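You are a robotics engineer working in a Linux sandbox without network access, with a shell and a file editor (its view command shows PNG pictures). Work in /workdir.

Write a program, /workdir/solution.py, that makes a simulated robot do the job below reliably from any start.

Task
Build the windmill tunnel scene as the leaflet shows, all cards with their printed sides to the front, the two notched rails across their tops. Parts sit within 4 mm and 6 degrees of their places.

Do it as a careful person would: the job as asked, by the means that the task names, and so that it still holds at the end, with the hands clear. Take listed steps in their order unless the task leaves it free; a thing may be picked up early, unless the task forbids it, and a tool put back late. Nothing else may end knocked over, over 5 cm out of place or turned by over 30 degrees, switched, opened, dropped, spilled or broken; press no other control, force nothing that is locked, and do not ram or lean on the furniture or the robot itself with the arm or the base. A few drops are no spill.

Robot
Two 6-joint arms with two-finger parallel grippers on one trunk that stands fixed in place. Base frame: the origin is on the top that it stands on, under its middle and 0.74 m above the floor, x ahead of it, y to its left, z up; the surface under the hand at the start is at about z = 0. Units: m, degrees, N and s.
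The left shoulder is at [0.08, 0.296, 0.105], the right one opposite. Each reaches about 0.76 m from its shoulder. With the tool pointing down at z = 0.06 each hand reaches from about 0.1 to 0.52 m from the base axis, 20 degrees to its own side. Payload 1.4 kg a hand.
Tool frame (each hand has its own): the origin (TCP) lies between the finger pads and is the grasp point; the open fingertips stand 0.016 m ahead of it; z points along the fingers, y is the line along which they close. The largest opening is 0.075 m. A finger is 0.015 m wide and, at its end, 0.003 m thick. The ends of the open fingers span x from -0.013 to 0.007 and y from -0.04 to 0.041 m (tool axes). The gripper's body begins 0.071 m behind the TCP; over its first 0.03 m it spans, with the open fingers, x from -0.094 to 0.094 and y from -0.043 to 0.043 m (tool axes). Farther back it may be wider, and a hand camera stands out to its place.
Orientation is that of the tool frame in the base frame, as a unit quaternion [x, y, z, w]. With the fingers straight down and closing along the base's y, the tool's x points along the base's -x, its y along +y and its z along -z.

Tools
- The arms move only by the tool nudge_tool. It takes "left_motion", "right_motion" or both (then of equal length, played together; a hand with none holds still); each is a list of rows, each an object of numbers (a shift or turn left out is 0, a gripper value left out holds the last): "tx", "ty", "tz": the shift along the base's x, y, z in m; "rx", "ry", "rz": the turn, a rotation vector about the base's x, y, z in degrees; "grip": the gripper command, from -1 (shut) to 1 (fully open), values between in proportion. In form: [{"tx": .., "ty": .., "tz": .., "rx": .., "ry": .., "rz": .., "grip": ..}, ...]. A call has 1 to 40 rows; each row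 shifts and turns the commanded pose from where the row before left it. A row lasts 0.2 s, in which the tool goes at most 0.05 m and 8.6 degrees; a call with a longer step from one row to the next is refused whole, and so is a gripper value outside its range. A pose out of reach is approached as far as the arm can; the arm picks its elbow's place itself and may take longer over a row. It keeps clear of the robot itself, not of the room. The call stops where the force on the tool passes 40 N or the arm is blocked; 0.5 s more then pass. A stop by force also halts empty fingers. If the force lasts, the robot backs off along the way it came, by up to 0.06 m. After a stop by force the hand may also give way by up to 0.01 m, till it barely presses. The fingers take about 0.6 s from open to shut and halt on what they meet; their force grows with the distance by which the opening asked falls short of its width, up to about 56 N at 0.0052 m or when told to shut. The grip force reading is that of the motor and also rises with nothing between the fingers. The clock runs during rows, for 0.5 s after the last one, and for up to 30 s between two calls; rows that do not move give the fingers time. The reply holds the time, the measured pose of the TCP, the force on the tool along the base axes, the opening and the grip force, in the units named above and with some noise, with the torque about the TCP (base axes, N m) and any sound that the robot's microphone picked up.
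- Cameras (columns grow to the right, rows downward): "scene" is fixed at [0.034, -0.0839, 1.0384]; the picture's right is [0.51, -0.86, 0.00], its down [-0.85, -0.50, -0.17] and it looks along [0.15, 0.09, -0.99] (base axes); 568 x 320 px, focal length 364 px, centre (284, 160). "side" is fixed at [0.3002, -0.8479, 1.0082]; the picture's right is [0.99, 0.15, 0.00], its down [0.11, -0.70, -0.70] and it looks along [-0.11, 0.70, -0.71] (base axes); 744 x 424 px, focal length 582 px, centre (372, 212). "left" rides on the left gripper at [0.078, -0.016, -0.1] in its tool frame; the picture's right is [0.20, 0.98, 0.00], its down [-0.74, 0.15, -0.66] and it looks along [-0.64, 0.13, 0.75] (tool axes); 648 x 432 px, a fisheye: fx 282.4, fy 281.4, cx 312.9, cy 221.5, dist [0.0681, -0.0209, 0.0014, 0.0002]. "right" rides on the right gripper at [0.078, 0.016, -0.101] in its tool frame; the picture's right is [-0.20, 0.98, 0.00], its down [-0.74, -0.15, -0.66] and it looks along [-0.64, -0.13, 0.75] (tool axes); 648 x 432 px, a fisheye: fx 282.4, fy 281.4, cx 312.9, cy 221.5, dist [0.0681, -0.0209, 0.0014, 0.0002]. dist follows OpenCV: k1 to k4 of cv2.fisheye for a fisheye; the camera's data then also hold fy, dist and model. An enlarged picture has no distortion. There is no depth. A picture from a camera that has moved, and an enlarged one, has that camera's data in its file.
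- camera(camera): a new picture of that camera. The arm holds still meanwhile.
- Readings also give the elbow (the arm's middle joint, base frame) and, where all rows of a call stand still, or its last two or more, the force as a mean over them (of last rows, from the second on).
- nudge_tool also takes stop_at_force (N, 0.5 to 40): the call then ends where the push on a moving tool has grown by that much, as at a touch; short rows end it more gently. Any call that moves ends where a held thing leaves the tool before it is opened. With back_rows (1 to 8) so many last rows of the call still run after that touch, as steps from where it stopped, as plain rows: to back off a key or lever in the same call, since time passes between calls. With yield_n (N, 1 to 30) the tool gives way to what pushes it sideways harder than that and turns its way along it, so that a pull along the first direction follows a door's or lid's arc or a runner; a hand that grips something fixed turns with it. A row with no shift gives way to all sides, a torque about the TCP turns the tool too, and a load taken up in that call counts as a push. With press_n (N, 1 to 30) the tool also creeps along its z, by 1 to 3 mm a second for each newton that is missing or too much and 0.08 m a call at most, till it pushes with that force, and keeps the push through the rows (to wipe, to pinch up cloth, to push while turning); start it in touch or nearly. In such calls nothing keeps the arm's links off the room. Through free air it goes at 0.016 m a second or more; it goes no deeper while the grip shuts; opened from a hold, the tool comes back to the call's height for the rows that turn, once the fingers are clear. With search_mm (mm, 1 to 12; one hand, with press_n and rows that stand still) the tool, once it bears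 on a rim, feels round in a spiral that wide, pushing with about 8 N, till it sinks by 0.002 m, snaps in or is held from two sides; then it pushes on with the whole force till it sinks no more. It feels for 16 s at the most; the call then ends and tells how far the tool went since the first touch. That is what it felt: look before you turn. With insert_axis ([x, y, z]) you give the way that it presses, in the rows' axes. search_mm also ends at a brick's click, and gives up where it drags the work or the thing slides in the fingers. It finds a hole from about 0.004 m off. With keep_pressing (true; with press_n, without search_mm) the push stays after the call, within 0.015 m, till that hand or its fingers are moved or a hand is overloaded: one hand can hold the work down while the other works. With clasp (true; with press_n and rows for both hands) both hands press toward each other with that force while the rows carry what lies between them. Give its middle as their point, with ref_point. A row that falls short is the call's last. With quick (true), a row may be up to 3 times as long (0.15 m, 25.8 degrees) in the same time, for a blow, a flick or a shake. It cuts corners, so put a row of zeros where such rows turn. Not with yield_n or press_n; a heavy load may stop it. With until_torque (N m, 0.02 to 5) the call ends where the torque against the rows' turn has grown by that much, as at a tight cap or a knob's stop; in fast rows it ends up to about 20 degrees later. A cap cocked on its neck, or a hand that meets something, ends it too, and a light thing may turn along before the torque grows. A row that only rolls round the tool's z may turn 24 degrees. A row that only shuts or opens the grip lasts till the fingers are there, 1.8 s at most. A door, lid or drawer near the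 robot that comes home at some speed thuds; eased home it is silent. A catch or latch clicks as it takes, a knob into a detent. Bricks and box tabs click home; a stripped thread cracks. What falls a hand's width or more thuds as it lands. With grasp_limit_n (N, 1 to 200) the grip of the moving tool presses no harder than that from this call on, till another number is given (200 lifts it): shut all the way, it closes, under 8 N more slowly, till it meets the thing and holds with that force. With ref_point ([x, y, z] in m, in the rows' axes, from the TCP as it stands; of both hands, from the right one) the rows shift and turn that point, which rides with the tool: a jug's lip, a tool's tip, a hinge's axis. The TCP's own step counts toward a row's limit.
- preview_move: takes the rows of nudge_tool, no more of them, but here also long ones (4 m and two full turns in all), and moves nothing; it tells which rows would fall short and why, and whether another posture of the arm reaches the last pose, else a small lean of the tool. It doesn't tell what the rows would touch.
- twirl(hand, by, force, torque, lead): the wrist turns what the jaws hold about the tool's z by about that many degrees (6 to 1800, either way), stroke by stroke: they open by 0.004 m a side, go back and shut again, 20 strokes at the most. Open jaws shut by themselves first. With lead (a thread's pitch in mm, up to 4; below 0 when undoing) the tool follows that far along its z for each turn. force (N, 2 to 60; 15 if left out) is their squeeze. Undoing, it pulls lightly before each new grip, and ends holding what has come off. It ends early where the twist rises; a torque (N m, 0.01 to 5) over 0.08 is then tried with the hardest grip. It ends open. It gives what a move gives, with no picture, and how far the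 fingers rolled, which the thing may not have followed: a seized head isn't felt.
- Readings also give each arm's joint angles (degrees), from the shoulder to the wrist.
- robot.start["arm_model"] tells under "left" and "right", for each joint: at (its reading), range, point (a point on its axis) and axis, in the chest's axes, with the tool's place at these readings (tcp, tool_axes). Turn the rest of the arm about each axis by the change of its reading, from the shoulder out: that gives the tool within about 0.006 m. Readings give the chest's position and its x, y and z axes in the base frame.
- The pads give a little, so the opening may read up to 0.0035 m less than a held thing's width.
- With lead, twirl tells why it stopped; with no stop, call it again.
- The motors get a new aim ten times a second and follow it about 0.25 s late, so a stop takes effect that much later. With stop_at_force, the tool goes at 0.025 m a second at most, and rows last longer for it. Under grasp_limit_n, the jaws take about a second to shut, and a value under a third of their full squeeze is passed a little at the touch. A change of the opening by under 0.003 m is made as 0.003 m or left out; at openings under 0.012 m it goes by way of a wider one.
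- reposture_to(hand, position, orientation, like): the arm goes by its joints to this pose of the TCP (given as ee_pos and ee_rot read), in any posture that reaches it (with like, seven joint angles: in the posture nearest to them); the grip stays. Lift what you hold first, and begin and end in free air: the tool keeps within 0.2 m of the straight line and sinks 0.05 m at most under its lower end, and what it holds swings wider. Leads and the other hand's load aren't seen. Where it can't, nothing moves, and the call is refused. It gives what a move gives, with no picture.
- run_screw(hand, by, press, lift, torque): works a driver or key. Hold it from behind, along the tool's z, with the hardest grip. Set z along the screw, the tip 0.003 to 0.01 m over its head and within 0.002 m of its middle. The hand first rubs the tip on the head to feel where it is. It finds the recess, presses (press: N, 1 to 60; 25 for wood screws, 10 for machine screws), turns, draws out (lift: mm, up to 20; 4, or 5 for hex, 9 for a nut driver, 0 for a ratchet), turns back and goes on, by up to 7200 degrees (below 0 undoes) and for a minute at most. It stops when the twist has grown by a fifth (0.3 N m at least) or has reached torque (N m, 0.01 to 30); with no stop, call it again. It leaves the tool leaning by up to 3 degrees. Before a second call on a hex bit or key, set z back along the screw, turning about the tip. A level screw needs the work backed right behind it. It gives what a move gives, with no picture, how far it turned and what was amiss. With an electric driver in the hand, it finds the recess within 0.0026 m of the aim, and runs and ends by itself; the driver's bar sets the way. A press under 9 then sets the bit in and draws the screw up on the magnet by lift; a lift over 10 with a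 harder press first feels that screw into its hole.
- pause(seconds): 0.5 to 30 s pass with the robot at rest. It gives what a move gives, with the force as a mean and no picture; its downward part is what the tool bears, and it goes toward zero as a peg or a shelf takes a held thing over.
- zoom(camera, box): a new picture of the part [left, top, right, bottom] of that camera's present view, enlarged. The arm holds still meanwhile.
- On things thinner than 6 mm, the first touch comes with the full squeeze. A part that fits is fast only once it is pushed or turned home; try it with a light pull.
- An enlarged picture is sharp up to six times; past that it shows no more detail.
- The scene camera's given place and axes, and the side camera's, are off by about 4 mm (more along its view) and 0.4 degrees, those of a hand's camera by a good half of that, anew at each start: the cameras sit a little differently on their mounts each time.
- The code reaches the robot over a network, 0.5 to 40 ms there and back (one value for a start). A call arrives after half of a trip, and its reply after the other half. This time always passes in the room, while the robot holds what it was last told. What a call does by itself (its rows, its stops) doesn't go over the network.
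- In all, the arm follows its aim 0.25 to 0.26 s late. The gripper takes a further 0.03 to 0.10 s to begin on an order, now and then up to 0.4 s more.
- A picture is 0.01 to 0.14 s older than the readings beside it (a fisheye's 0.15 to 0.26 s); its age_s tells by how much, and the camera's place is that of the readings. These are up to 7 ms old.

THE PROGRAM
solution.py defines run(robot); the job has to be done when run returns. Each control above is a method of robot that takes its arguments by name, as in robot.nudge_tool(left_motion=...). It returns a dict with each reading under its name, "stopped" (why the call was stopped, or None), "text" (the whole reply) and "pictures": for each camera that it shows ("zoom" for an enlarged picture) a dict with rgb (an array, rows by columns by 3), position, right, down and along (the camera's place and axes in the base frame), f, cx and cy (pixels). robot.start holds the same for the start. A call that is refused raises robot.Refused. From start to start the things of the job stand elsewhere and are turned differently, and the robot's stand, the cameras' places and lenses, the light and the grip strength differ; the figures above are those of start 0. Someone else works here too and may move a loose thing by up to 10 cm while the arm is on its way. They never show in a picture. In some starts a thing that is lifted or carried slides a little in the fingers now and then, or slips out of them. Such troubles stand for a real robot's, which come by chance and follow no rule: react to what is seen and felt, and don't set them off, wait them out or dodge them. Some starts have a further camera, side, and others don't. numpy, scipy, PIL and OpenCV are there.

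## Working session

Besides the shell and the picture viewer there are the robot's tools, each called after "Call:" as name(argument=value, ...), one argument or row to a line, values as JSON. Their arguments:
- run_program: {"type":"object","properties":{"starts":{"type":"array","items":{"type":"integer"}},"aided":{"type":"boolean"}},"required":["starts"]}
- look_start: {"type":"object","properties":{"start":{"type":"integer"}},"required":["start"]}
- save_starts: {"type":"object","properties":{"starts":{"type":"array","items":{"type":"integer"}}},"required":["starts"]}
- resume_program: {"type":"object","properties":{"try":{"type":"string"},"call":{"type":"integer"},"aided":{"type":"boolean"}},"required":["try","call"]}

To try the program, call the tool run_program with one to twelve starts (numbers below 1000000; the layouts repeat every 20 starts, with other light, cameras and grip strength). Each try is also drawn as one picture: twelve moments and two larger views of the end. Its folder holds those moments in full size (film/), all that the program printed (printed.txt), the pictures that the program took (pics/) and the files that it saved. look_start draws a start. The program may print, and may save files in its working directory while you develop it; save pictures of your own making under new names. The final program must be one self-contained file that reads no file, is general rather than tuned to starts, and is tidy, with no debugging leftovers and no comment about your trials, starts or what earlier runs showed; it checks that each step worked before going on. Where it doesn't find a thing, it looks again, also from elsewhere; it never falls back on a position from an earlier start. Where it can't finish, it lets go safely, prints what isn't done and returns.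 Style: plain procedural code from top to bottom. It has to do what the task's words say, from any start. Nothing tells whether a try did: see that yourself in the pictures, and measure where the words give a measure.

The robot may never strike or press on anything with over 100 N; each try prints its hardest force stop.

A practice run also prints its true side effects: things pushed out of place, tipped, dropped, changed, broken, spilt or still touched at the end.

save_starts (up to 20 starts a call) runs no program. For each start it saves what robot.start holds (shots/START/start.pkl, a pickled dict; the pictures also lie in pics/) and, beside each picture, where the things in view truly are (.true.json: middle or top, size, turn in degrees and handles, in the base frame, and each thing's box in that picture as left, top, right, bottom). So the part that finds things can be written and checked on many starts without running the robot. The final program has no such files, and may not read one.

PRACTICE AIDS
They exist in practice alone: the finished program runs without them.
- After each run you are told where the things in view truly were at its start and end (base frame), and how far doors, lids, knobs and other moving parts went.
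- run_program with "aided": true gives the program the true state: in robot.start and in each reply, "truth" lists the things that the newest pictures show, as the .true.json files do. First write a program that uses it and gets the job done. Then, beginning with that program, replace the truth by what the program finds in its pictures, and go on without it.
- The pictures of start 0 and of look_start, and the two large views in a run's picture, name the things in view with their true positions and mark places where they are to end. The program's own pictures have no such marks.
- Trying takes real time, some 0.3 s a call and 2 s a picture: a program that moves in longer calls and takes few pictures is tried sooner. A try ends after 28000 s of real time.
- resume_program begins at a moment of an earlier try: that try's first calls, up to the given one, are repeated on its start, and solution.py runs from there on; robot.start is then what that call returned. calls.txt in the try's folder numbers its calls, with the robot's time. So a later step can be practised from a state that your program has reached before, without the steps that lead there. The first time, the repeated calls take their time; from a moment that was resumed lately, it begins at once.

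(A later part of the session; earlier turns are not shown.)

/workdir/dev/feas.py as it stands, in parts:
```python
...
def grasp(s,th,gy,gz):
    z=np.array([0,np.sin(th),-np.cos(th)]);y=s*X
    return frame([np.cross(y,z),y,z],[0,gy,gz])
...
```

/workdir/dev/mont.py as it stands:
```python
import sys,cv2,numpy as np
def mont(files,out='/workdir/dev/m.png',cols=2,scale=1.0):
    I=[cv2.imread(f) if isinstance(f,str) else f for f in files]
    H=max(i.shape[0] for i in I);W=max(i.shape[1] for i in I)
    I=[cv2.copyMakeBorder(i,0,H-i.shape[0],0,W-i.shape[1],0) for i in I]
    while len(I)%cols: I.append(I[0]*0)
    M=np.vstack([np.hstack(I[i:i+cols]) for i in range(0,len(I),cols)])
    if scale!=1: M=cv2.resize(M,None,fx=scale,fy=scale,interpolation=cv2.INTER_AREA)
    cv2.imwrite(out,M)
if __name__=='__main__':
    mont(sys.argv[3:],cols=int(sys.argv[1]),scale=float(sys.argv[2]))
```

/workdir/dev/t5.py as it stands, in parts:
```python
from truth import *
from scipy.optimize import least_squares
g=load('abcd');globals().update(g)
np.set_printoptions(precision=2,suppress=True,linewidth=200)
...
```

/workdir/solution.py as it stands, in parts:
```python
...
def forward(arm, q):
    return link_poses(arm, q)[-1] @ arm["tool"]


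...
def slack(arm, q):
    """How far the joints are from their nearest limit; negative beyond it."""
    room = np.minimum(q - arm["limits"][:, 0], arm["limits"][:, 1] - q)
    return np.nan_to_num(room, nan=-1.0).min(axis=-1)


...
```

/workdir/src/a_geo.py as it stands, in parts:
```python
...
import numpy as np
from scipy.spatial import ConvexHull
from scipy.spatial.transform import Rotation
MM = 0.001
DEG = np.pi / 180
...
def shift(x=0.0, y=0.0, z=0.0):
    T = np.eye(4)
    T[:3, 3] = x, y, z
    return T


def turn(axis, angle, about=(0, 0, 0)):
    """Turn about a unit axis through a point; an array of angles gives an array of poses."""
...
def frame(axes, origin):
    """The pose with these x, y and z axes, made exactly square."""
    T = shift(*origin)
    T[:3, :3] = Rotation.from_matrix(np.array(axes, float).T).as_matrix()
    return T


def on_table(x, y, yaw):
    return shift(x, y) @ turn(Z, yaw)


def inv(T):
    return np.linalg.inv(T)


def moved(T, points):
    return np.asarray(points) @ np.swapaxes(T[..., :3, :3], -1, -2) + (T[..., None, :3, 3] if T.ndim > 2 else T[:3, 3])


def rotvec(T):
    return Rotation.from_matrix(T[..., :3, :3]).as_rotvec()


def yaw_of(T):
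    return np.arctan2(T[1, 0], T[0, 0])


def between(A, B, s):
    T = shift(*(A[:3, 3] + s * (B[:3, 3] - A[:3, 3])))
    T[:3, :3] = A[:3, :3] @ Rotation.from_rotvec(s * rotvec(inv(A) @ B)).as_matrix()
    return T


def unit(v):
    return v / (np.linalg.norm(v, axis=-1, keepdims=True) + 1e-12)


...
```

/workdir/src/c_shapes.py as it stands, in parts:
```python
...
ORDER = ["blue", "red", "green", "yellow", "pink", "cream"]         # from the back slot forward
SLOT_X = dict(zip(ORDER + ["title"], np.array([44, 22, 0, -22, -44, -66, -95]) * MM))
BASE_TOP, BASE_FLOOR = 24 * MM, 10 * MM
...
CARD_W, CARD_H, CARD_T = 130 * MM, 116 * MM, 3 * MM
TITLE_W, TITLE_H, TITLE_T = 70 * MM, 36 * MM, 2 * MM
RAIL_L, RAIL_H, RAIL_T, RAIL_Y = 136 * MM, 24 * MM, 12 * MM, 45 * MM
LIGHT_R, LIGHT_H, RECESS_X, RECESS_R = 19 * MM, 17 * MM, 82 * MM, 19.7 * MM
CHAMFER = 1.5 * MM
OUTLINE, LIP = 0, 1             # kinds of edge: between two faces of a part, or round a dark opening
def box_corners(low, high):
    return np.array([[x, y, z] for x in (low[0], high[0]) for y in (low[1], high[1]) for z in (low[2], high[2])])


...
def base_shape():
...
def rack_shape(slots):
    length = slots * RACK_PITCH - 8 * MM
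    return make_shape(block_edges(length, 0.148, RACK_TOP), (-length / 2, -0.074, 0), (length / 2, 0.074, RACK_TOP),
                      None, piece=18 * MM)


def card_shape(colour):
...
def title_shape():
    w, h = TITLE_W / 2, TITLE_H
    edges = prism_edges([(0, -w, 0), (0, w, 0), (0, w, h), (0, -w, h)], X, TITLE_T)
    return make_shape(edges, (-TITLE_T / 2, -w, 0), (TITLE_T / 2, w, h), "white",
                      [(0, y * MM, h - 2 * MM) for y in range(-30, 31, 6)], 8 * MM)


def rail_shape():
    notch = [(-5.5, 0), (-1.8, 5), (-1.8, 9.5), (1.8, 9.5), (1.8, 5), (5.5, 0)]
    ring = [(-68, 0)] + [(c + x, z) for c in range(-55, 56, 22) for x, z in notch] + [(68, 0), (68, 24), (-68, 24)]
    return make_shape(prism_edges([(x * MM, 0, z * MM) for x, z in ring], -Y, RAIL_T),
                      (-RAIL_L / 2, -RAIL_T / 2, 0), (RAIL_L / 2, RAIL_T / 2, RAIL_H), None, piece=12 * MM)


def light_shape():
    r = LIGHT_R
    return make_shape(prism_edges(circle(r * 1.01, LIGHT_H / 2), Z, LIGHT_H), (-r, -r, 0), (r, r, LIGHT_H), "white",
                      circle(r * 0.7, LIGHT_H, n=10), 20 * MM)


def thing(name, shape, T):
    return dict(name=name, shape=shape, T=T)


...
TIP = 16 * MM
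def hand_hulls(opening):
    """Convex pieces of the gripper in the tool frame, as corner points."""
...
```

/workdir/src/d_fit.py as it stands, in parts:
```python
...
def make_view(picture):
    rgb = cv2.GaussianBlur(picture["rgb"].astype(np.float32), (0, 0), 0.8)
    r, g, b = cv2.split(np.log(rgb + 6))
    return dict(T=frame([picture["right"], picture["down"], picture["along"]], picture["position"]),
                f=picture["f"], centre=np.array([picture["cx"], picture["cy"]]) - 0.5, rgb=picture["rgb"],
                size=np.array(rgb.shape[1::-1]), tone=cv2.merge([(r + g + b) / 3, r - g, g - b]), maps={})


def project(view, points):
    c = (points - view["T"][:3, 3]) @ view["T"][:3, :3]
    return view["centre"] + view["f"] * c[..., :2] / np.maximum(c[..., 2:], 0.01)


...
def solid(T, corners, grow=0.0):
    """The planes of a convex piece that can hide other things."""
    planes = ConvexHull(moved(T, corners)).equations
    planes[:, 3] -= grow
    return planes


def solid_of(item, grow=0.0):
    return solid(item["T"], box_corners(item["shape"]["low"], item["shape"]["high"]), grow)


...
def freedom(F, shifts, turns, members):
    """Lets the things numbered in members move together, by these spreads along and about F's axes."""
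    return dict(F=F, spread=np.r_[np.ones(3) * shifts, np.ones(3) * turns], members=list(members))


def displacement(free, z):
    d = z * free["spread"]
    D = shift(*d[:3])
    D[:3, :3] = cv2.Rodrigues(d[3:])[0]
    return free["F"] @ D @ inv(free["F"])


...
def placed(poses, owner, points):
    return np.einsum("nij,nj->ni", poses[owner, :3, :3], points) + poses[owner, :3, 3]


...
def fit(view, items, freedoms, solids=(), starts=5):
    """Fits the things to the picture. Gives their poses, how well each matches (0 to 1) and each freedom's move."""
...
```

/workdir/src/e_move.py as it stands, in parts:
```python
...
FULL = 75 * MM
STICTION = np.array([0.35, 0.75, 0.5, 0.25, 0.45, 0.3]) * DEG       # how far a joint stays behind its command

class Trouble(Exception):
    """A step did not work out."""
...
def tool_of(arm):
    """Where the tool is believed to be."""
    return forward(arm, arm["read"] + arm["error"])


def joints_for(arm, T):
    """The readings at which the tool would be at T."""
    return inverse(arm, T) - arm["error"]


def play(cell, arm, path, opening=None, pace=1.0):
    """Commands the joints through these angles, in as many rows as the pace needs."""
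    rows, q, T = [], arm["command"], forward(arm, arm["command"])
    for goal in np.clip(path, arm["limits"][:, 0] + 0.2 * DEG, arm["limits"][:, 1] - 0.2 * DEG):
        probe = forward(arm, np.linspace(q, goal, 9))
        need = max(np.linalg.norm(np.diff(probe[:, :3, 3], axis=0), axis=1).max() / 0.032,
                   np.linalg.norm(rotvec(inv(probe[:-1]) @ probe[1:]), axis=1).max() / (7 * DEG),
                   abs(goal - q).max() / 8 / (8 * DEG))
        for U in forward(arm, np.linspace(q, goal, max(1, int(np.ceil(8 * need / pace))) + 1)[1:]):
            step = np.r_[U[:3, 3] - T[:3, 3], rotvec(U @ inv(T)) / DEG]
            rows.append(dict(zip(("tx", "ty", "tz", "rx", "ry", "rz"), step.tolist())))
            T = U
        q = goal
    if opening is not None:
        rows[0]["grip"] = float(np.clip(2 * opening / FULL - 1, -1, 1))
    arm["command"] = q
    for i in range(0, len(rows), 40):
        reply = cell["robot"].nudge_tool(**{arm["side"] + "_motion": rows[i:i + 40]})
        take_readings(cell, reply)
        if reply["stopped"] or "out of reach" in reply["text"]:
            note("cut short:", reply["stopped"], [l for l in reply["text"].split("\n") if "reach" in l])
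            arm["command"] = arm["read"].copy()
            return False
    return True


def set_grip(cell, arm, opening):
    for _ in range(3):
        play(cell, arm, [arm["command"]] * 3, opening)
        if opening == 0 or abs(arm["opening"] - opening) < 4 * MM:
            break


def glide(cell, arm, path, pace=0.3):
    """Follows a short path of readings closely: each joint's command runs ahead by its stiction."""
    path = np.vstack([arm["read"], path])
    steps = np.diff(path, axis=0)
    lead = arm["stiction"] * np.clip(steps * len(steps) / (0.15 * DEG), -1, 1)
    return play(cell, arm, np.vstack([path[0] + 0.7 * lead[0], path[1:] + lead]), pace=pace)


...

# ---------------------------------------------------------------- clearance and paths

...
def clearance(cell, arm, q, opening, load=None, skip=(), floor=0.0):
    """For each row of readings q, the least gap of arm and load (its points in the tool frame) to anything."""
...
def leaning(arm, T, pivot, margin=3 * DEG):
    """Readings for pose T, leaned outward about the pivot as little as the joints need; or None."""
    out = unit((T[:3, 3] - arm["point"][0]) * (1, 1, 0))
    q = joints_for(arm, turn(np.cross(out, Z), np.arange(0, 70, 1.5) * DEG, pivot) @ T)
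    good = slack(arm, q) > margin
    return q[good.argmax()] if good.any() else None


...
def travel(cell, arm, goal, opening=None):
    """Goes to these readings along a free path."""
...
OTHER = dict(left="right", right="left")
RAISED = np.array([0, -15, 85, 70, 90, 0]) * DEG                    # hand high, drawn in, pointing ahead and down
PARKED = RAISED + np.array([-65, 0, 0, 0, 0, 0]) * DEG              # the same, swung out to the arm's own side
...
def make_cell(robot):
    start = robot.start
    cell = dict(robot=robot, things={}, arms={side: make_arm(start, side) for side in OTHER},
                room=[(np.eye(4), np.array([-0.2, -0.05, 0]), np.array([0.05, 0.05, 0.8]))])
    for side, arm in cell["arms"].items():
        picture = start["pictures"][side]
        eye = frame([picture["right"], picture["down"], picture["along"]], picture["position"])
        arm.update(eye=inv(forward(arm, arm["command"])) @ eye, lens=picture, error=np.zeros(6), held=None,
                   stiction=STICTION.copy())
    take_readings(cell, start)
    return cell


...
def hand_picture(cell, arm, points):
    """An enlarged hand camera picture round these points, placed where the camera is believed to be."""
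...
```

View /workdir/dev/m.png

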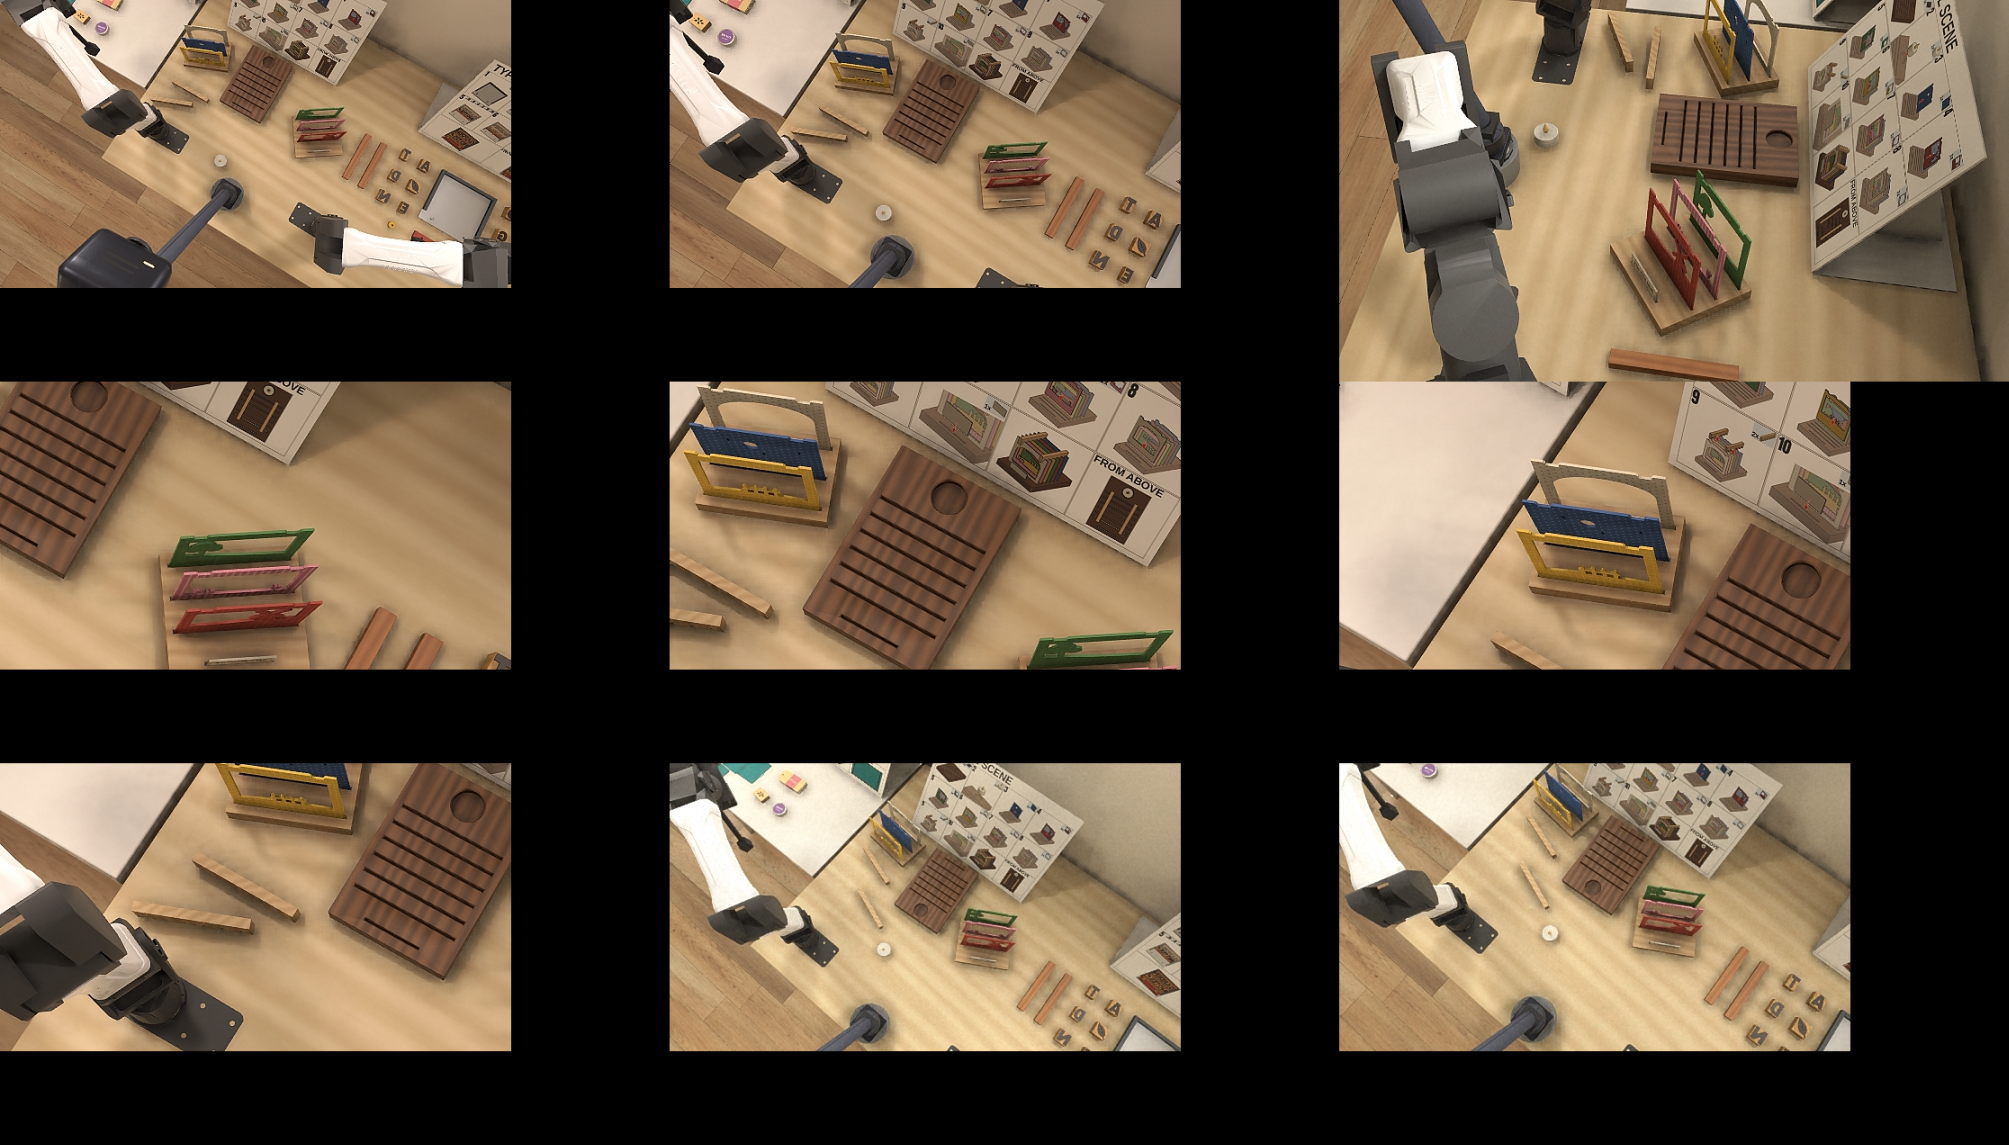

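```bash
cd /workdir; python3 - <<'E'
import re
s=open('src/e_move.py').read()
a=s.index('def glide(');b=s.index('# ---------------------------------------------------------------- clearance and paths')
new='''def miss_at(A, B, points):
    """How far the points of a tool at A are, at worst, from where they would be at B."""
    return np.linalg.norm(moved(A, points) - moved(B, points), axis=-1).max()


def correct(cell, arm, aim):
    """One short move that makes up for what the readings lack of the aim, and for the joints' stiction."""
    lack = joints_for(arm, aim) - arm["read"]
    if np.isnan(lack).any():
        raise Trouble("out of the %s arm's reach" % arm["side"])
    slackness = np.clip(abs(lack) / (0.25 * DEG), 0, 1) * (np.sign(lack) - arm["trend"]) * STICTION
    return play(cell, arm, [arm["command"] + lack + 0.8 * slackness], pace=0.4)


def steer(cell, arm, goal, points, tolerance=1 * MM, weights=(1, 1, 1), step=4 * MM, rounds=8):
    """Creeps along the straight line to the goal. The miss at the points is weighed along the tool's axes."""
    start = tool_of(arm)
    n = int(np.ceil(miss_at(start, goal, points) / step))
    for i in range(1, n + rounds + 1):
        off = moved(inv(goal) @ tool_of(arm), points) - points
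        miss = np.linalg.norm(off * weights, axis=1).max()
        TRACE.append(off.mean(axis=0))
        if miss < tolerance or not correct(cell, arm, between(start, goal, min(1, i / n))):
            break
    trace("steer", n)
    return miss


def press_down(cell, arm, goal, point, step=2.5 * MM, push=9 * MM):
    """Lowers the tool's point to the goal and gives up where it meets something. Gives the height that remains."""
    start, behind = tool_of(arm), 0.0
    height = lambda T: moved(T, point)[2] - moved(goal, point)[2]
    for _ in range(int(height(start) / step) + 12):
        before = height(tool_of(arm))
        TRACE.append(moved(inv(goal) @ tool_of(arm), point) - point)
        if before < 0.5 * MM or behind > push:
            break
        asked = min(step, before + 0.5 * MM)
        if not correct(cell, arm, shift(z=before - asked) @ goal):
            break
        behind = max(0.0, behind + asked - 1.4 * (before - height(tool_of(arm))))
    trace("press", behind)
    return height(tool_of(arm))


'''
s=s[:a]+new+s[b:]
s=s.replace("STICTION = np.array([0.35, 0.75, 0.5, 0.25, 0.45, 0.3]) * DEG ","STICTION = np.array([0.17, 0.55, 0.25, 0.1, 0.22, 0.15]) * DEG")
s=s.replace("""            T = U
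        q = goal
""","""            T = U
        arm["trend"], q = np.clip(arm["trend"] + (goal - q) / STICTION, -1, 1), goal
""")
s=s.replace("stiction=STICTION.copy())","trend=np.zeros(6), sights=[])")
open('src/e_move.py','w').write(s)
s=open('src/c_shapes.py').read()
s=s.replace('''def thing(name, shape, T):
    return dict(name=name, shape=shape, T=T)''','''def thing(name, kind, shape, T, on=None):
    """A part, with the name of the base or rack that it stands in, and how far off its pose may be."""
    return dict(name=name, kind=kind, shape=shape, T=T, on=on, doubt=6 * MM)''')
s=s.replace("CHAMFER = 1.5 * MM","RECESS_FLOOR, RAIL_SEAT = 16 * MM, BASE_FLOOR + CARD_H - 13.5 * MM\nCHAMFER = 1.5 * MM")
open('src/c_shapes.py','w').write(s)
s=open('src/a_geo.py').read()
s=s.replace('''def between(''','''def level(T, height=0.0):
    return on_table(T[0, 3], T[1, 3], yaw_of(T)) @ shift(z=height)


def screw(d):
    """The pose for a shift and a rotation vector, six numbers."""
    T = shift(*d[:3])
    T[:3, :3] = cv2.Rodrigues(np.asarray(d[3:], float))[0]
    return T


def between(''')
open('src/a_geo.py','w').write(s)
s=open('src/d_fit.py').read()
s=s.replace('''    d = z * free["spread"]
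    D = shift(*d[:3])
    D[:3, :3] = cv2.Rodrigues(d[3:])[0]
    return free["F"] @ D @ inv(free["F"])''','''    return free["F"] @ screw(z * free["spread"]) @ inv(free["F"])''')
open('src/d_fit.py','w').write(s)
s=open('src/a_geo.py').read()
s=s.replace("from scipy.spatial import ConvexHull","from scipy.optimize import least_squares\nfrom scipy.spatial import ConvexHull")
open('src/a_geo.py','w').write(s)
E
cat > src/g_look.py <<'E'


# ---------------------------------------------------------------- looking with a hand camera

def corners_of(item):
    return moved(item["T"], box_corners(item["shape"]["low"], item["shape"]["high"]))


def riders_of(cell, holder):
    return [t for t in cell["things"].values() if t["on"] == holder["name"]]


def move_with_riders(cell, holder, T):
    D = T @ inv(holder["T"])
    for item in [holder] + riders_of(cell, holder):
        item["T"] = D @ item["T"]


def screens(cell, arm, but):
    """The solids that may hide something from the arm's camera."""
    tool, names = tool_of(arm), [t["name"] for t in but]
    return ([solid(tool, hull, 1.5 * MM) for hull in hand_hulls(arm["opening"])]
            + [solid_of(t, 1 * MM) for t in cell["things"].values() if t["name"] not in names])


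def play_of(item, index):
    """How a part can move in its seat."""
    if item["kind"] in ("card", "title"):
        return freedom(item["T"], np.array([0.2, 0.6, 0.1]) * MM, np.array([0.05, 1.3, 0.1]) * DEG, [index])
    return freedom(item["T"], np.array([1.5, 1, 1]) * MM, 0.4 * DEG, [index])


def fit_group(cell, arm, view, holder):
    """Fits a thing and all that stands in it to the view. If they match, their poses are renewed."""
    D = level(holder["T"]) @ inv(holder["T"])
    group = [holder] + riders_of(cell, holder)
    items, doubt = [dict(t, T=D @ t["T"]) for t in group], holder["doubt"]
    solids = screens(cell, arm, group)

    def freedoms(doubt):
        spin = 0.0 if holder["kind"] == "light" else doubt / 0.12
        return [play_of(t, i) for i, t in enumerate(items) if i] + [
            freedom(items[0]["T"], (doubt, doubt, 2 * MM), (0.5 * DEG, 0.5 * DEG, spin), range(len(items)))]

    found = fit(view, items, freedoms(doubt), solids)
    if len(items) > 1:
        items = [dict(t, T=found["moves"][-1] @ t["T"]) for t in items]
        for i in range(1, len(items)):
            others = [solid_of(dict(t, T=T)) for j, (t, T) in enumerate(zip(items, found["poses"])) if j != i]
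            items[i]["T"] = fit(view, [items[i]], [play_of(items[i], 0)], solids + others, 3)["poses"][0]
        found = fit(view, items, freedoms(1 * MM), solids, 0)
    quality = found["match"] @ found["seen"] / (found["seen"].sum() + 2)
    if quality > 0.4:
        for item, T, match, seen in zip(group, found["poses"], found["match"], found["seen"]):
            item.update(T=T, match=match, seen=seen, doubt=2.5 * MM)
    debug_fit(view, found, holder["name"], quality)
    return quality > 0.4


def fit_held(cell, arm, view, spread=1.0):
    """Measures how the held part sits in the fingers. Gives whether it is there."""
    item, tool = arm["held"], tool_of(arm)
    item["T"] = tool @ arm["in_hand"]
    free = freedom(tool @ shift(z=TIP / 2), np.array([2 * spread, 1, 2 * spread]) * MM,
                   np.array([0.6, 1.5 * spread, 0.5]) * DEG, [0])
    found = fit(view, [item], [free], screens(cell, arm, [item]))
    debug_fit(view, found, "held " + item["name"], found["match"][0])
    if found["match"][0] < 0.35:
        return False
    item["T"] = found["poses"][0]
    arm["in_hand"] = inv(tool) @ item["T"]
    return True


# ---------------------------------------------------------------- calibration
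# The joints' readings and the cameras' mounts are off by several degrees and millimetres. Pictures of the
# base from several postures of both arms tell by how much.

def solve_calibration(cell, guess):
    """Adjusts the base's pose, the joints' offsets and the camera mounts to the sights. Gives the worst misfit."""
    arms = list(cell["arms"].values())
    spread = np.r_[6 * MM, 6 * MM, 2 * DEG, np.tile([1.2 * DEG] * 4 + [2.5 * DEG] * 2 + [2.5 * MM] * 3 + [0.3 * DEG] * 3, 2)]

    def misfits(z):
        x = z * spread
        base, rows = guess @ on_table(*x[:3]), []
        for arm, own in zip(arms, x[3:].reshape(2, 12)):
            if arm["sights"]:
                q, seen = map(np.array, zip(*arm["sights"]))
                D = inv(base) @ forward(arm, q + own[:6]) @ arm["mount"] @ screw(own[6:]) @ seen
                rows.append(np.c_[D[:, :3, 3] / (0.9 * MM), rotvec(D) / (0.25 * DEG)])
        return np.vstack(rows)

    z = least_squares(lambda z: np.r_[misfits(z).ravel(), z], np.zeros(len(spread)), loss="soft_l1", f_scale=2).x
    x = z * spread
    for arm, own in zip(arms, x[3:].reshape(2, 12)):
        arm.update(error=own[:6], eye=arm["mount"] @ screw(own[6:]))
    cell["things"]["base"]["T"] = guess @ on_table(*x[:3])
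    return abs(misfits(z)).max()


def lookouts(cell, arm, target, count, distance=0.24, seed=0):
    """Safe postures that have the target in plain view and differ from each other as much as they can."""
    rng, n = np.random.default_rng(seed), 3000
    T = turn(Z, rng.uniform(0, 2 * np.pi, n)) @ turn(Y, np.pi + rng.uniform(-40, 25, n) * DEG) @ turn(X, rng.uniform(-30, 30, n) * DEG)
    ahead = arm["eye"][:3, 3] + distance * rng.uniform(0.92, 1.15, (n, 1)) * unit(np.array([-0.33, 0, 1]))
    T[:, :3, 3] = target - np.einsum("nij,nj->ni", T[:, :3, :3], ahead)
    q = joints_for(arm, T)
    q = q[(slack(arm, q) > 4 * DEG) & (q[:, 2] > 45 * DEG)][:300]
    q = q[clearance(cell, arm, q, 0) > 0.03] if len(q) else q
    if not len(q):
        return []
    chosen = [q[abs(q[:, 5]).argmin()]]
    while len(chosen) < min(count, len(q)):
        apart = np.linalg.norm((q[:, None] - chosen) * (1, 1, 1, 1, 1, 0.6), axis=-1).min(axis=1)
        chosen.append(q[apart.argmax()])
    return chosen[:1] + sorted(chosen[1:], key=lambda q: q[5])


def calibrate(cell):
    base = cell["things"]["base"]
    guess = base["T"]
    for arm in cell["arms"].values():
        arm["sights"] = []
    for arm in cell["arms"].values():
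        for q in lookouts(cell, arm, moved(base["T"], BASE_TOP * Z), 6):
            travel(cell, arm, q, 0)
            view = hand_picture(cell, arm, moved(base["T"], box_corners((-0.13, -0.1, 0.02), (0.13, 0.1, 0.02))))
            wide = 1 / (1 + len(arm["sights"]))
            free = [freedom(base["T"], np.array([6, 6, 0]) * MM * wide, (0, 0, 2 * DEG * wide), [0]),
                    freedom(tool_of(arm), 7 * MM * wide, 2.6 * DEG * wide ** 0.7, [0])]
            found = fit(view, [base], free, screens(cell, arm, [base]), 8)
            debug_fit(view, found, "calibrate", found["match"][0])
            if found["match"][0] > 0.55:
                arm["sights"].append((arm["read"], inv(view["T"]) @ found["poses"][0]))
                misfit = solve_calibration(cell, guess)
        travel(cell, arm, PARKED)
        note(arm["side"], len(arm["sights"]), "misfit %.1f" % misfit, arm["error"] / DEG, (inv(arm["mount"]) @ arm["eye"])[:3, 3] / MM, base["T"][:2, 3] / MM)
    base["doubt"] = 2.5 * MM
E
cat > src/h_task.py <<'E'


# ---------------------------------------------------------------- grasps and seats

# For each kind: the opening to come with, and how far the part is lifted to be out of its seat.
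OPENING = dict(card=15 * MM, title=13 * MM, rail=26 * MM, light=52 * MM)
LIFT = dict(card=20 * MM, title=20 * MM, rail=18 * MM, light=14 * MM)


def grasps_of(kind):
    """Tool poses in the part's frame, and what each costs."""
    if kind == "card":
        spots = [(shift(0, y * MM, CARD_H - 18 * MM) @ turn(X, tilt * DEG) @ turn(Z, side * np.pi / 2),
                  (y / 45) ** 2 + (tilt / 40) ** 2 + 0.5 * (max(0, side * tilt) / 20) ** 2)
                 for y in range(-30, 31, 15) for tilt in range(-45, 46, 5) for side in (-1, 1)]
    elif kind == "title":
        spots = [(shift(0, y * MM, TITLE_H - 12 * MM) @ turn(X, tilt * DEG) @ turn(Z, side * np.pi / 2),
                  (y / 45) ** 2 + (tilt / 70) ** 2)
                 for y in (-26, -20, 0, 20, 26) for tilt in range(-64, 65, 4) for side in (-1, 1) if y * tilt <= 0]
    elif kind == "rail":
        spots = [(shift(x * MM, 0, RAIL_H - 8.5 * MM + 7 * MM * abs(np.sin(tilt * DEG))) @ turn(Y, tilt * DEG) @ turn(Z, side),
                  (x / 30) ** 2 + (tilt / 30) ** 2)
                 for x in (-22, 0, 22) for tilt in range(-40, 41, 5) for side in (0, np.pi)]
    else:
        spots = [(shift(z=BASE_TOP - RECESS_FLOOR + 1.5 * MM + 7 * MM * abs(np.sin(tilt * DEG))) @ turn(Z, yaw * DEG) @ turn(Y, tilt * DEG),
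                  (tilt / 20) ** 2) for yaw in range(0, 360, 20) for tilt in range(-30, 31, 10)]
    return np.array([T @ turn(Y, np.pi) @ shift(z=-TIP) for T, _ in spots]), np.array([cost for _, cost in spots])


def merits(cell, arm, item, seat):
    """For each grasp, how comfortably the arm can take the part from this seat or set it there; -inf if not at all."""
    grasps, kind = grasps_of(item["kind"])[0], item["kind"]
    low, high = [joints_for(arm, shift(z=z) @ seat @ grasps) for z in (0, LIFT[kind])]
    room = np.minimum(slack(arm, low), slack(arm, high))
    room = np.minimum(room, np.nan_to_num(np.minimum(low, high)[:, 2]) - 24 * DEG)
    merit, good = np.full(len(grasps), -np.inf), room > 1.5 * DEG
    if good.any():
        holders = [t["name"] for t in cell["things"].values() if t["kind"] in ("base", "rack")]
        skip = [item["name"]] + (ORDER if kind == "rail" and seat[2, 3] > 0.05 else []) + (holders if kind == "light" else [])
        gap = clearance(cell, arm, low[good], OPENING[kind], skip=skip, floor=-5 * MM)
        merit[good] = np.where(gap > 1 * MM, -5 * DEG / (room[good] + 1 * DEG) - 6 * MM / (abs(gap) + 1 * MM), -np.inf)
    return merit


def best_move(cell, item, source, seats):
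    """The best way to bring the part from the source to one of the seats in one grasp."""
    grasps, cost = grasps_of(item["kind"])
    best = dict(merit=-np.inf)
    for arm in cell["arms"].values():
        taking = merits(cell, arm, item, source) - cost
        for seat in seats if np.isfinite(taking).any() else []:
            merit = taking + merits(cell, arm, item, cell["things"][seat[0]]["T"] @ seat[1])
            if merit.max() > best["merit"]:
                best = dict(merit=merit.max(), arm=arm, grasp=grasps[merit.argmax()], seat=seat)
    return best


def upright(cell, item):
    """The part's pose with the lean that it has in its slot taken out."""
    if not item["on"]:
        return item["T"]
    holder = cell["things"][item["on"]]["T"]
    local = inv(holder) @ item["T"]
    return holder @ level(local, local[2, 3])


def foot_of(arm):
    """The two ends of the held part's underside, in the tool frame."""
    shape = arm["held"]["shape"]
    along = np.argmax(shape["high"][:2])
    return moved(arm["in_hand"], np.outer([-1, 1], np.eye(3)[along] * shape["high"][along]))


# ---------------------------------------------------------------- taking and setting a part

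FINGERTIPS = np.array([[-8 * MM, 0, TIP], [8 * MM, 0, TIP]])


def hover(cell, arm, T, pivot, opening=None):
    q = leaning(arm, T, pivot)
    if q is None:
        raise Trouble("out of the %s arm's reach" % arm["side"])
    travel(cell, arm, q, opening)


def take(cell, arm, item, grasp):
    kind = item["kind"]
    holder = cell["things"][item["on"] or item["name"]]
    above = shift(z=item["shape"]["high"][2] - moved(grasp, TIP * Z)[2] + (34 if kind == "light" else 16) * MM)
    T = above @ upright(cell, item) @ grasp
    hover(cell, arm, T, moved(T, TIP * Z), OPENING[kind])
    for _ in range(3):
        view = hand_picture(cell, arm, np.vstack([corners_of(holder), corners_of(item)]))
        if not fit_group(cell, arm, view, holder) or item["match"] < 0.35:
            raise Trouble("the %s isn't where it was" % item["name"])
        goal = upright(cell, item) @ grasp
        goal[:3, 3] = (item["T"] @ grasp)[:3, 3]
        if miss_at(tool_of(arm), above @ goal, FINGERTIPS) < 25 * MM:
            break
        hover(cell, arm, above @ goal, moved(above @ goal, TIP * Z))
    steer(cell, arm, shift(z=min(LIFT[kind], above[2, 3] - 10 * MM) + 2 * MM) @ goal, FINGERTIPS, 1.5 * MM, (0.5, 1, 0.3), 8 * MM)
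    steer(cell, arm, goal, FINGERTIPS, 1 * MM, (0.7, 1, 0.7), 5 * MM)
    goal = upright(cell, item) @ grasp
    steer(cell, arm, goal, FINGERTIPS, 1 * MM, (0.6, 1, 0.6))
    set_grip(cell, arm, 0)
    note("took", item["name"], "opening %.1f" % (arm["opening"] / MM), "force", cell["reply"][arm["side"] + "_gripper_force"])
    in_hand = inv(tool_of(arm)) @ upright(cell, item)
    in_hand[1, 3] = (inv(grasp))[1, 3]
    arm.update(held=item, in_hand=in_hand)
    item["on"] = None
    steer(cell, arm, shift(z=LIFT[kind]) @ tool_of(arm), foot_of(arm), 2 * MM, step=4 * MM, rounds=2)
    item["T"] = tool_of(arm) @ arm["in_hand"]
    if not fit_held(cell, arm, hand_picture(cell, arm, corners_of(item))):
        raise Trouble("the %s isn't in the hand" % item["name"])


def set_down(cell, arm, seat):
    item, holder = arm["held"], cell["things"][seat[0]]
    kind, foot = item["kind"], foot_of(arm)
    goal = lambda lift: holder["T"] @ shift(z=lift) @ seat[1] @ inv(arm["in_hand"])
    depth = dict(card=14 * MM, title=14 * MM, light=BASE_TOP - RECESS_FLOOR, rail=13.5 * MM)[kind]
    T = goal(depth + 13 * MM)
    hover(cell, arm, T, moved(T, foot.mean(axis=0)))
    for attempt in range(4):
        for look in range(4):
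            item["T"] = tool_of(arm) @ arm["in_hand"]
            view = hand_picture(cell, arm, np.vstack([corners_of(holder), corners_of(item)]))
            if not fit_held(cell, arm, view):
                raise Trouble("the %s isn't in the hand" % item["name"])
            if not fit_group(cell, arm, view, holder):
                raise Trouble("the %s isn't where it was" % holder["name"])
            foot = foot_of(arm)
            off = moved(inv(holder["T"] @ seat[1]) @ tool_of(arm), foot)
            note("  look", (off / MM).round(1).tolist())
            if look and miss_at(tool_of(arm), shift(z=off[:, 2].mean()) @ goal(0), foot) < 2 * MM:
                break
            steer(cell, arm, goal(depth + 4 * MM), foot, 0.8 * MM, (0.6, 1, 0.3))
        left = press_down(cell, arm, goal(-2 * MM), foot.mean(axis=0)) - 2 * MM
        note("  left %.1f" % (left / MM))
        if left < 3 * MM:
            break
        steer(cell, arm, goal(depth + 5 * MM), foot, 2 * MM, rounds=3)
    set_grip(cell, arm, OPENING[kind])
    arm["held"] = None
    item.update(T=holder["T"] @ seat[1], on=holder["name"])
    T = shift(z=item["shape"]["high"][2] - moved(inv(arm["in_hand"]), TIP * Z)[2] + 8 * MM) @ tool_of(arm)
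    q = leaning(arm, T, moved(T, TIP * Z), 1 * DEG)
    steer(cell, arm, forward(arm, q + arm["error"]), FINGERTIPS, 3 * MM, step=5 * MM, rounds=2)
    fit_group(cell, arm, hand_picture(cell, arm, np.vstack([corners_of(holder), corners_of(item)])), holder)
    note("  set", item["name"], "match %.2f" % item["match"], (inv(holder["T"] @ seat[1]) @ item["T"])[:3, 3] / MM, rotvec(inv(holder["T"] @ seat[1]) @ item["T"]) / DEG)


def seats_of(name):
    """Where the part belongs on the base; a list, as some parts may be turned."""
    if name == "light":
        return [("base", shift(RECESS_X, 0, RECESS_FLOOR) @ turn(Z, yaw * DEG)) for yaw in range(0, 360, 20)]
    if name.startswith("rail"):
        y = -RAIL_Y if name == "rail 1" else RAIL_Y
        return [("base", shift(-11 * MM, y, RAIL_SEAT) @ turn(Z, yaw)) for yaw in (0, np.pi)]
    return [("base", shift(SLOT_X[name], 0, BASE_FLOOR))]


def bring(cell, name):
    item = cell["things"][name]
    move = best_move(cell, item, upright(cell, item), seats_of(name))
    if not np.isfinite(move["merit"]):
        raise Trouble("no grasp for the %s" % name)
    arm = move["arm"]
    note("==", name, arm["side"], "merit %.1f" % move["merit"], move["grasp"][:3, 2], moved(move["grasp"], TIP * Z) / MM)
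    other = cell["arms"][OTHER[arm["side"]]]
    if abs(other["read"] - PARKED).max() > 5 * DEG:
        travel(cell, other, PARKED)
    take(cell, arm, item, move["grasp"])
    set_down(cell, arm, move["seat"])
E
cat > dev/debug.py <<'E'


# DEBUG
import pickle, time
np.set_printoptions(precision=1, suppress=True, linewidth=200)
LOGN = [0]; TRACE = []; TR = []
def log(cell, tag, reply, **more):
    LOGN[0] += 1
    arms = {s: {k: v for k, v in a.items() if k not in ("lens", "held")} | dict(held=a["held"] and a["held"]["name"]) for s, a in cell["arms"].items()}
    pic = dict(reply["pictures"]["zoom"]) if "zoom" in reply["pictures"] else dict(list(reply["pictures"].values())[0])
    del pic["rgb"]
    pickle.dump(dict(tag=tag, pic=pic, truth=reply.get("truth"), arms=arms, room=cell["room"], things={n: {k: v for k, v in t.items() if k != "shape"} for n, t in cell["things"].items()}, **more), open("log%03d.pkl" % LOGN[0], "wb"))
def note(*words):
    open("notes.txt", "a").write("[%d] " % LOGN[0] + " ".join(str(w) for w in words) + "\n")
def trace(*words):
    open("trace.txt", "a").write("[%d] " % LOGN[0] + " ".join(str(w) for w in words) + " | " + " ".join("%.1f,%.1f,%.1f" % tuple(t / MM) for t in TRACE) + "\n")
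    TRACE.clear()
def debug_fit(view, res, text, quality):
    im = view.setdefault("overlay", np.ascontiguousarray(view["rgb"][..., ::-1])); P = res["pieces"]
    if len(P["owner"]):
        a = project(view, placed(res["poses"], P["owner"], P["middle"] - 0.6 * P["half"])); b = project(view, placed(res["poses"], P["owner"], P["middle"] + 0.6 * P["half"]))
        for u, v, m in zip(a, b, res["piece_match"]):
            cv2.line(im, tuple(np.int32(u * 16)), tuple(np.int32(v * 16)), (0, 255, 0) if m > 0.6 else (255, 200, 0) if m > 0.25 else (255, 0, 255), 1, cv2.LINE_AA, 4)
    view["line"] = view.get("line", 0) + 16
    t = "%d %s %.2f | " % (LOGN[0], text, quality) + " ".join("%.2f/%d" % m for m in zip(res["match"], res["seen"]))
    cv2.putText(im, t, (3, view["line"]), 0, .5, (0, 0, 0), 3); cv2.putText(im, t, (3, view["line"]), 0, .5, (255, 255, 255), 1)
    cv2.imwrite("fit%03d.jpg" % LOGN[0], im)
def truth_pose(t):
    yaw = (t["yaw"] + 90) * DEG
    return on_table(*t["centre"][:2], yaw) @ shift(z=t["foot_top_z"][0])
def truth_survey(cell, truth):
    T = {}; rails = 0
    for t in truth:
        c = t["name"].split()[0]; P = truth_pose(t)
        if t["name"] == "slotted base": T["base"] = thing("base", "base", base_shape(), P)
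        if c in ORDER: T[c] = thing(c, "card", card_shape(c), P @ shift(-t["tilt"] * MM) @ turn(Y, t["tilt"] * DEG), "rack 1" if c in ("yellow", "blue", "cream") else "rack 2")
        if c == "white": T["title"] = thing("title", "title", title_shape(), P, "rack 2")
        if c == "battery": T["light"] = thing("light", "light", light_shape(), P)
        if c == "notched":
            rails += 1; T["rail %d" % rails] = thing("rail %d" % rails, "rail", rail_shape(), P)
    T["rack 1"] = thing("rack 1", "rack", rack_shape(3), level(T["blue"]["T"]))
    T["rack 2"] = thing("rack 2", "rack", rack_shape(4), level(T["red"]["T"]) @ shift(18 * MM))
    cell["things"] = T
    far = max(corners_of(t)[:, 0].max() for t in T.values())
    cell["room"].append((shift(far + 0.005) @ turn(Y, 30 * DEG), np.array([0, -1, 0]), np.array([0.2, 1, 0.35])))
E
sed -i '/^def note/,/^    print/d' src/e_move.py
sed -i 's/arm.update(eye=inv(forward(arm, arm\["command"\])) @ eye, lens/mount = inv(forward(arm, arm["command"])) @ eye\n        arm.update(mount=mount, eye=mount, lens/' src/e_move.py
cat > dev/aided.py <<'E'

def run(robot):
    cell = make_cell(robot)
    cell["views"] = {c: make_view(p) for c, p in robot.start["pictures"].items() if c in ("scene", "side")}
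    for arm in cell["arms"].values():
        T = tool_of(arm)
        up = [leaning(arm, shift(z=s) @ T, moved(T, TIP * Z) + s * Z) for s in (0.02, 0.04, 0.06)]
        play(cell, arm, up + [np.r_[up[-1][0], RAISED[1:]], PARKED])
    r = robot.camera(camera="scene"); log(cell, "whole", r)
    truth_survey(cell, r["truth"])
    calibrate(cell)
    for name in STEPS:
        try:
            bring(cell, name)
        except Trouble as t:
            note("TROUBLE", t); print(name, t); break
    for arm in cell["arms"].values():
        if not arm["held"]: travel(cell, arm, PARKED)
    r = robot.camera(camera="scene"); log(cell, "whole", r)
STEPS = ["light"] + ORDER + ["rail 1", "rail 2", "title"]
E
cat > build.sh <<'E'
#!/bin/bash
# usage: build.sh [extra files]   (development build with debug helpers)
cd /workdir; cat src/[a-z]_*.py dev/debug.py "$@" > solution.py; python3 -c "import ast;ast.parse(open('solution.py').read())"
E
chmod +x build.sh; ./build.sh dev/aided.py; grep -n "mount" src/e_move.py
```

```text
281:        mount = inv(forward(arm, arm["command"])) @ eye
282:        arm.update(mount=mount, eye=mount, lens=picture, error=np.zeros(6), held=None,
```

Call:
run_program(
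  starts=[0],
  aided=true,
)

```text
start 0: the program ran to its end; ended at 169 s after 119 calls; force stops 0; side effects: none; picture: runs/010_start0/film.png
truly, at the start (base frame, m): slotted base middle [0.353, 0.106, 0.012], turned -89.0 degrees; cream arch card middle [0.392, 0.311, 0.063], turned -67.0 degrees; pink tulip card middle [0.32, -0.136, 0.063], turned -56.0 degrees; yellow fence card middle [0.325, 0.284, 0.063], turned -67.0 degrees; green tree card middle [0.35, -0.116, 0.063], turned -56.0 degrees; red windmill card middle [0.291, -0.157, 0.063], turned -56.0 degrees; blue sky card middle [0.358, 0.298, 0.063], turned -67.0 degrees; white title card middle [0.26, -0.178, 0.023], turned -56.0 degrees; battery tea light middle [0.077, 0.074, 0.018], turned -74.0 degrees; notched top rail middle [0.161, 0.311, 0.012], turned 22.0 degrees; notched top rail middle [0.222, 0.279, 0.012], turned 1.0 degrees; card rack middle [0.36, 0.298, 0.01], turned -67.0 degrees; spacing stick middle [0.31, -0.29, 0.007], turned 0.0 degrees; spacing stick middle [0.31, -0.345, 0.007], turned 0.0 degrees; letter t block middle [0.39, -0.417, 0.012], turned -90.0 degrees; letter d block middle [0.315, -0.417, 0.012], turned -90.0 degrees
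truly, at the end (base frame, m): slotted base middle [0.353, 0.106, 0.012], turned -89.0 degrees; cream arch card middle [0.391, 0.311, 0.063], turned -67.0 degrees; pink tulip card middle [0.32, -0.136, 0.063], turned -56.0 degrees; yellow fence card middle [0.325, 0.284, 0.063], turned -67.0 degrees; green tree card middle [0.35, -0.116, 0.063], turned -56.0 degrees; red windmill card middle [0.291, -0.157, 0.063], turned -56.0 degrees; blue sky card middle [0.397, 0.106, 0.066], turned -89.0 degrees; white title card middle [0.26, -0.178, 0.023], turned -56.0 degrees; battery tea light middle [0.434, 0.108, 0.033], turned 169.0 degrees; notched top rail middle [0.161, 0.311, 0.012], turned 22.0 degrees; notched top rail middle [0.222, 0.279, 0.012], turned 1.0 degrees; thumb nut middle [0.177, -0.48, 0.006], turned 90.0 degrees; red clamp bar middle [0.188, -0.63, 0.005], turned -90.0 degrees; letter e block middle [0.24, -0.485, 0.012], turned -90.0 degrees; brad tin middle [0.255, 0.655, 0.008], turned -80.0 degrees; letter n block middle [0.24, -0.417, 0.012], turned -90.0 degrees
red no grasp for the red
```

```bash
cd /workdir; d=$(ls -d runs/* | tail -1); cat $d/notes.txt; cut -c1-330 $d/trace.txt | head -30
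```

```text
[7] left 6 misfit 3.4 [-0.2 -0.1  0.1 -0.2 -0.7 -0.8] [1.  0.2 1.1] [354.  105.1]
[13] right 6 misfit 3.0 [ 0.4  0.4 -0.2 -0.3  2.1 -2.7] [ 0.3 -1.6 -4.6] [355.3 103.6]
[13] == light left merit -1.6 [-0.1  0.1 -1. ] [ 0.   0.  10.7]
[14] took light opening 35.7 force 55.7
[16]   look [[-18.3, -0.5, 26.9], [19.7, -0.4, 26.9]]
[17]   look [[-19.9, 0.8, 13.2], [18.1, 0.9, 13.1]]
[17]   left -0.6
[18]   set light match 0.93 [-0.3 -0.3  0.1] [-0.   0.1  0. ]
[18] == blue left merit -1.5 [ 0.  -0.2 -1. ] [ 0.  0. 98.]
[19] took blue opening 1.5 force 55.8
[21]   look [[1.6, -63.1, 35.3], [2.0, 66.9, 33.7]]
[22]   look [[0.7, -64.8, 20.1], [1.0, 65.2, 19.7]]
[22]   left -2.2
[23]   set blue match 0.64 [-0.1 -0.3 -0. ] [ 0.   0.9 -0.1]
[23] TROUBLE no grasp for the red
[14] steer 4 | 0.5,2.0,-24.2 1.4,1.8,-19.0 -0.2,0.7,-11.8 0.4,0.6,-6.4 -0.2,-0.5,0.5
[14] steer 4 | 2.7,-0.6,-15.2 2.3,-0.2,-11.2 1.9,0.0,-8.0 0.1,-0.5,-3.7 -0.8,0.0,0.4
[14] steer 1 | -0.8,0.0,0.4
[14] steer 4 | -2.5,0.2,13.8 -0.8,1.2,12.2 -1.9,-0.2,6.7 -1.2,-0.2,2.8 -0.6,-0.7,0.0
[16] steer 4 | 1.8,0.2,-14.8 1.0,-0.0,-11.2 -0.5,-0.9,-4.1 -0.2,-0.3,-4.1 0.6,2.0,-0.1 0.3,-0.9,1.4 -0.0,0.5,-1.7
[17] press 0.010792330168110707 | 3.9,0.2,-14.7 3.1,1.5,-13.3 2.2,1.1,-12.3 1.7,-0.3,-10.0 1.7,-1.7,-7.0 0.4,0.4,-6.4 1.0,0.1,-4.7 0.2,-0.4,-2.2 1.3,-0.6,-2.0 0.8,-0.3,-1.8 0.3,-0.2,-1.4 0.7,-0.6,-1.4 0.7,-0.4,-1.3
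[17] steer 4 | -2.8,-0.1,15.3 -2.8,0.2,15.9 -3.2,1.8,14.1 -1.9,1.2,6.8 -0.4,1.3,2.1
[19] steer 2 | 1.5,2.3,-15.4 -0.2,2.2,-8.5 -0.2,-0.3,0.4
[19] steer 5 | 3.4,-0.6,-21.3 2.1,-0.3,-17.5 1.8,-0.7,-11.9 1.6,-0.3,-7.9 0.4,0.6,-2.4 0.5,-0.7,-0.6
[19] steer 1 | 0.5,0.2,-0.6
[19] steer 6 | -3.3,0.4,19.7 -2.9,0.6,17.5 -2.5,0.1,11.9 -1.9,0.1,10.4 -2.0,-0.4,8.0 -0.6,1.3,3.7 0.0,0.2,-0.9
[21] steer 5 | 0.9,-1.8,-16.6 -0.0,-1.5,-13.5 -0.2,-0.2,-10.2 0.2,-0.7,-4.4 -0.1,-0.4,-1.7
[22] press 0.0013712353964709188 | 3.6,-0.9,-21.6 3.7,-0.8,-18.7 2.8,0.9,-16.4 3.4,-0.4,-14.7 2.5,-0.9,-13.8 2.3,-0.9,-12.5 2.0,-0.3,-9.4 1.6,-0.1,-5.9 0.5,0.1,-3.2 -0.7,-0.7,-1.7 0.0,-0.3,-1.0 0.4,-0.2,0.2
[22] steer 6 | -4.6,0.3,24.9 -4.4,1.1,22.2 -3.4,0.9,18.2 -2.4,-0.2,11.5 -1.2,-0.2,8.5 -1.9,0.2,5.7 0.5,-0.8,-1.3
```

```bash
cd /workdir; d=$(ls -d runs/* | tail -1); python3 dev/mont.py 5 0.62 $d/fit01[4-9].jpg $d/fit02*.jpg
```

```text
(no output)
```

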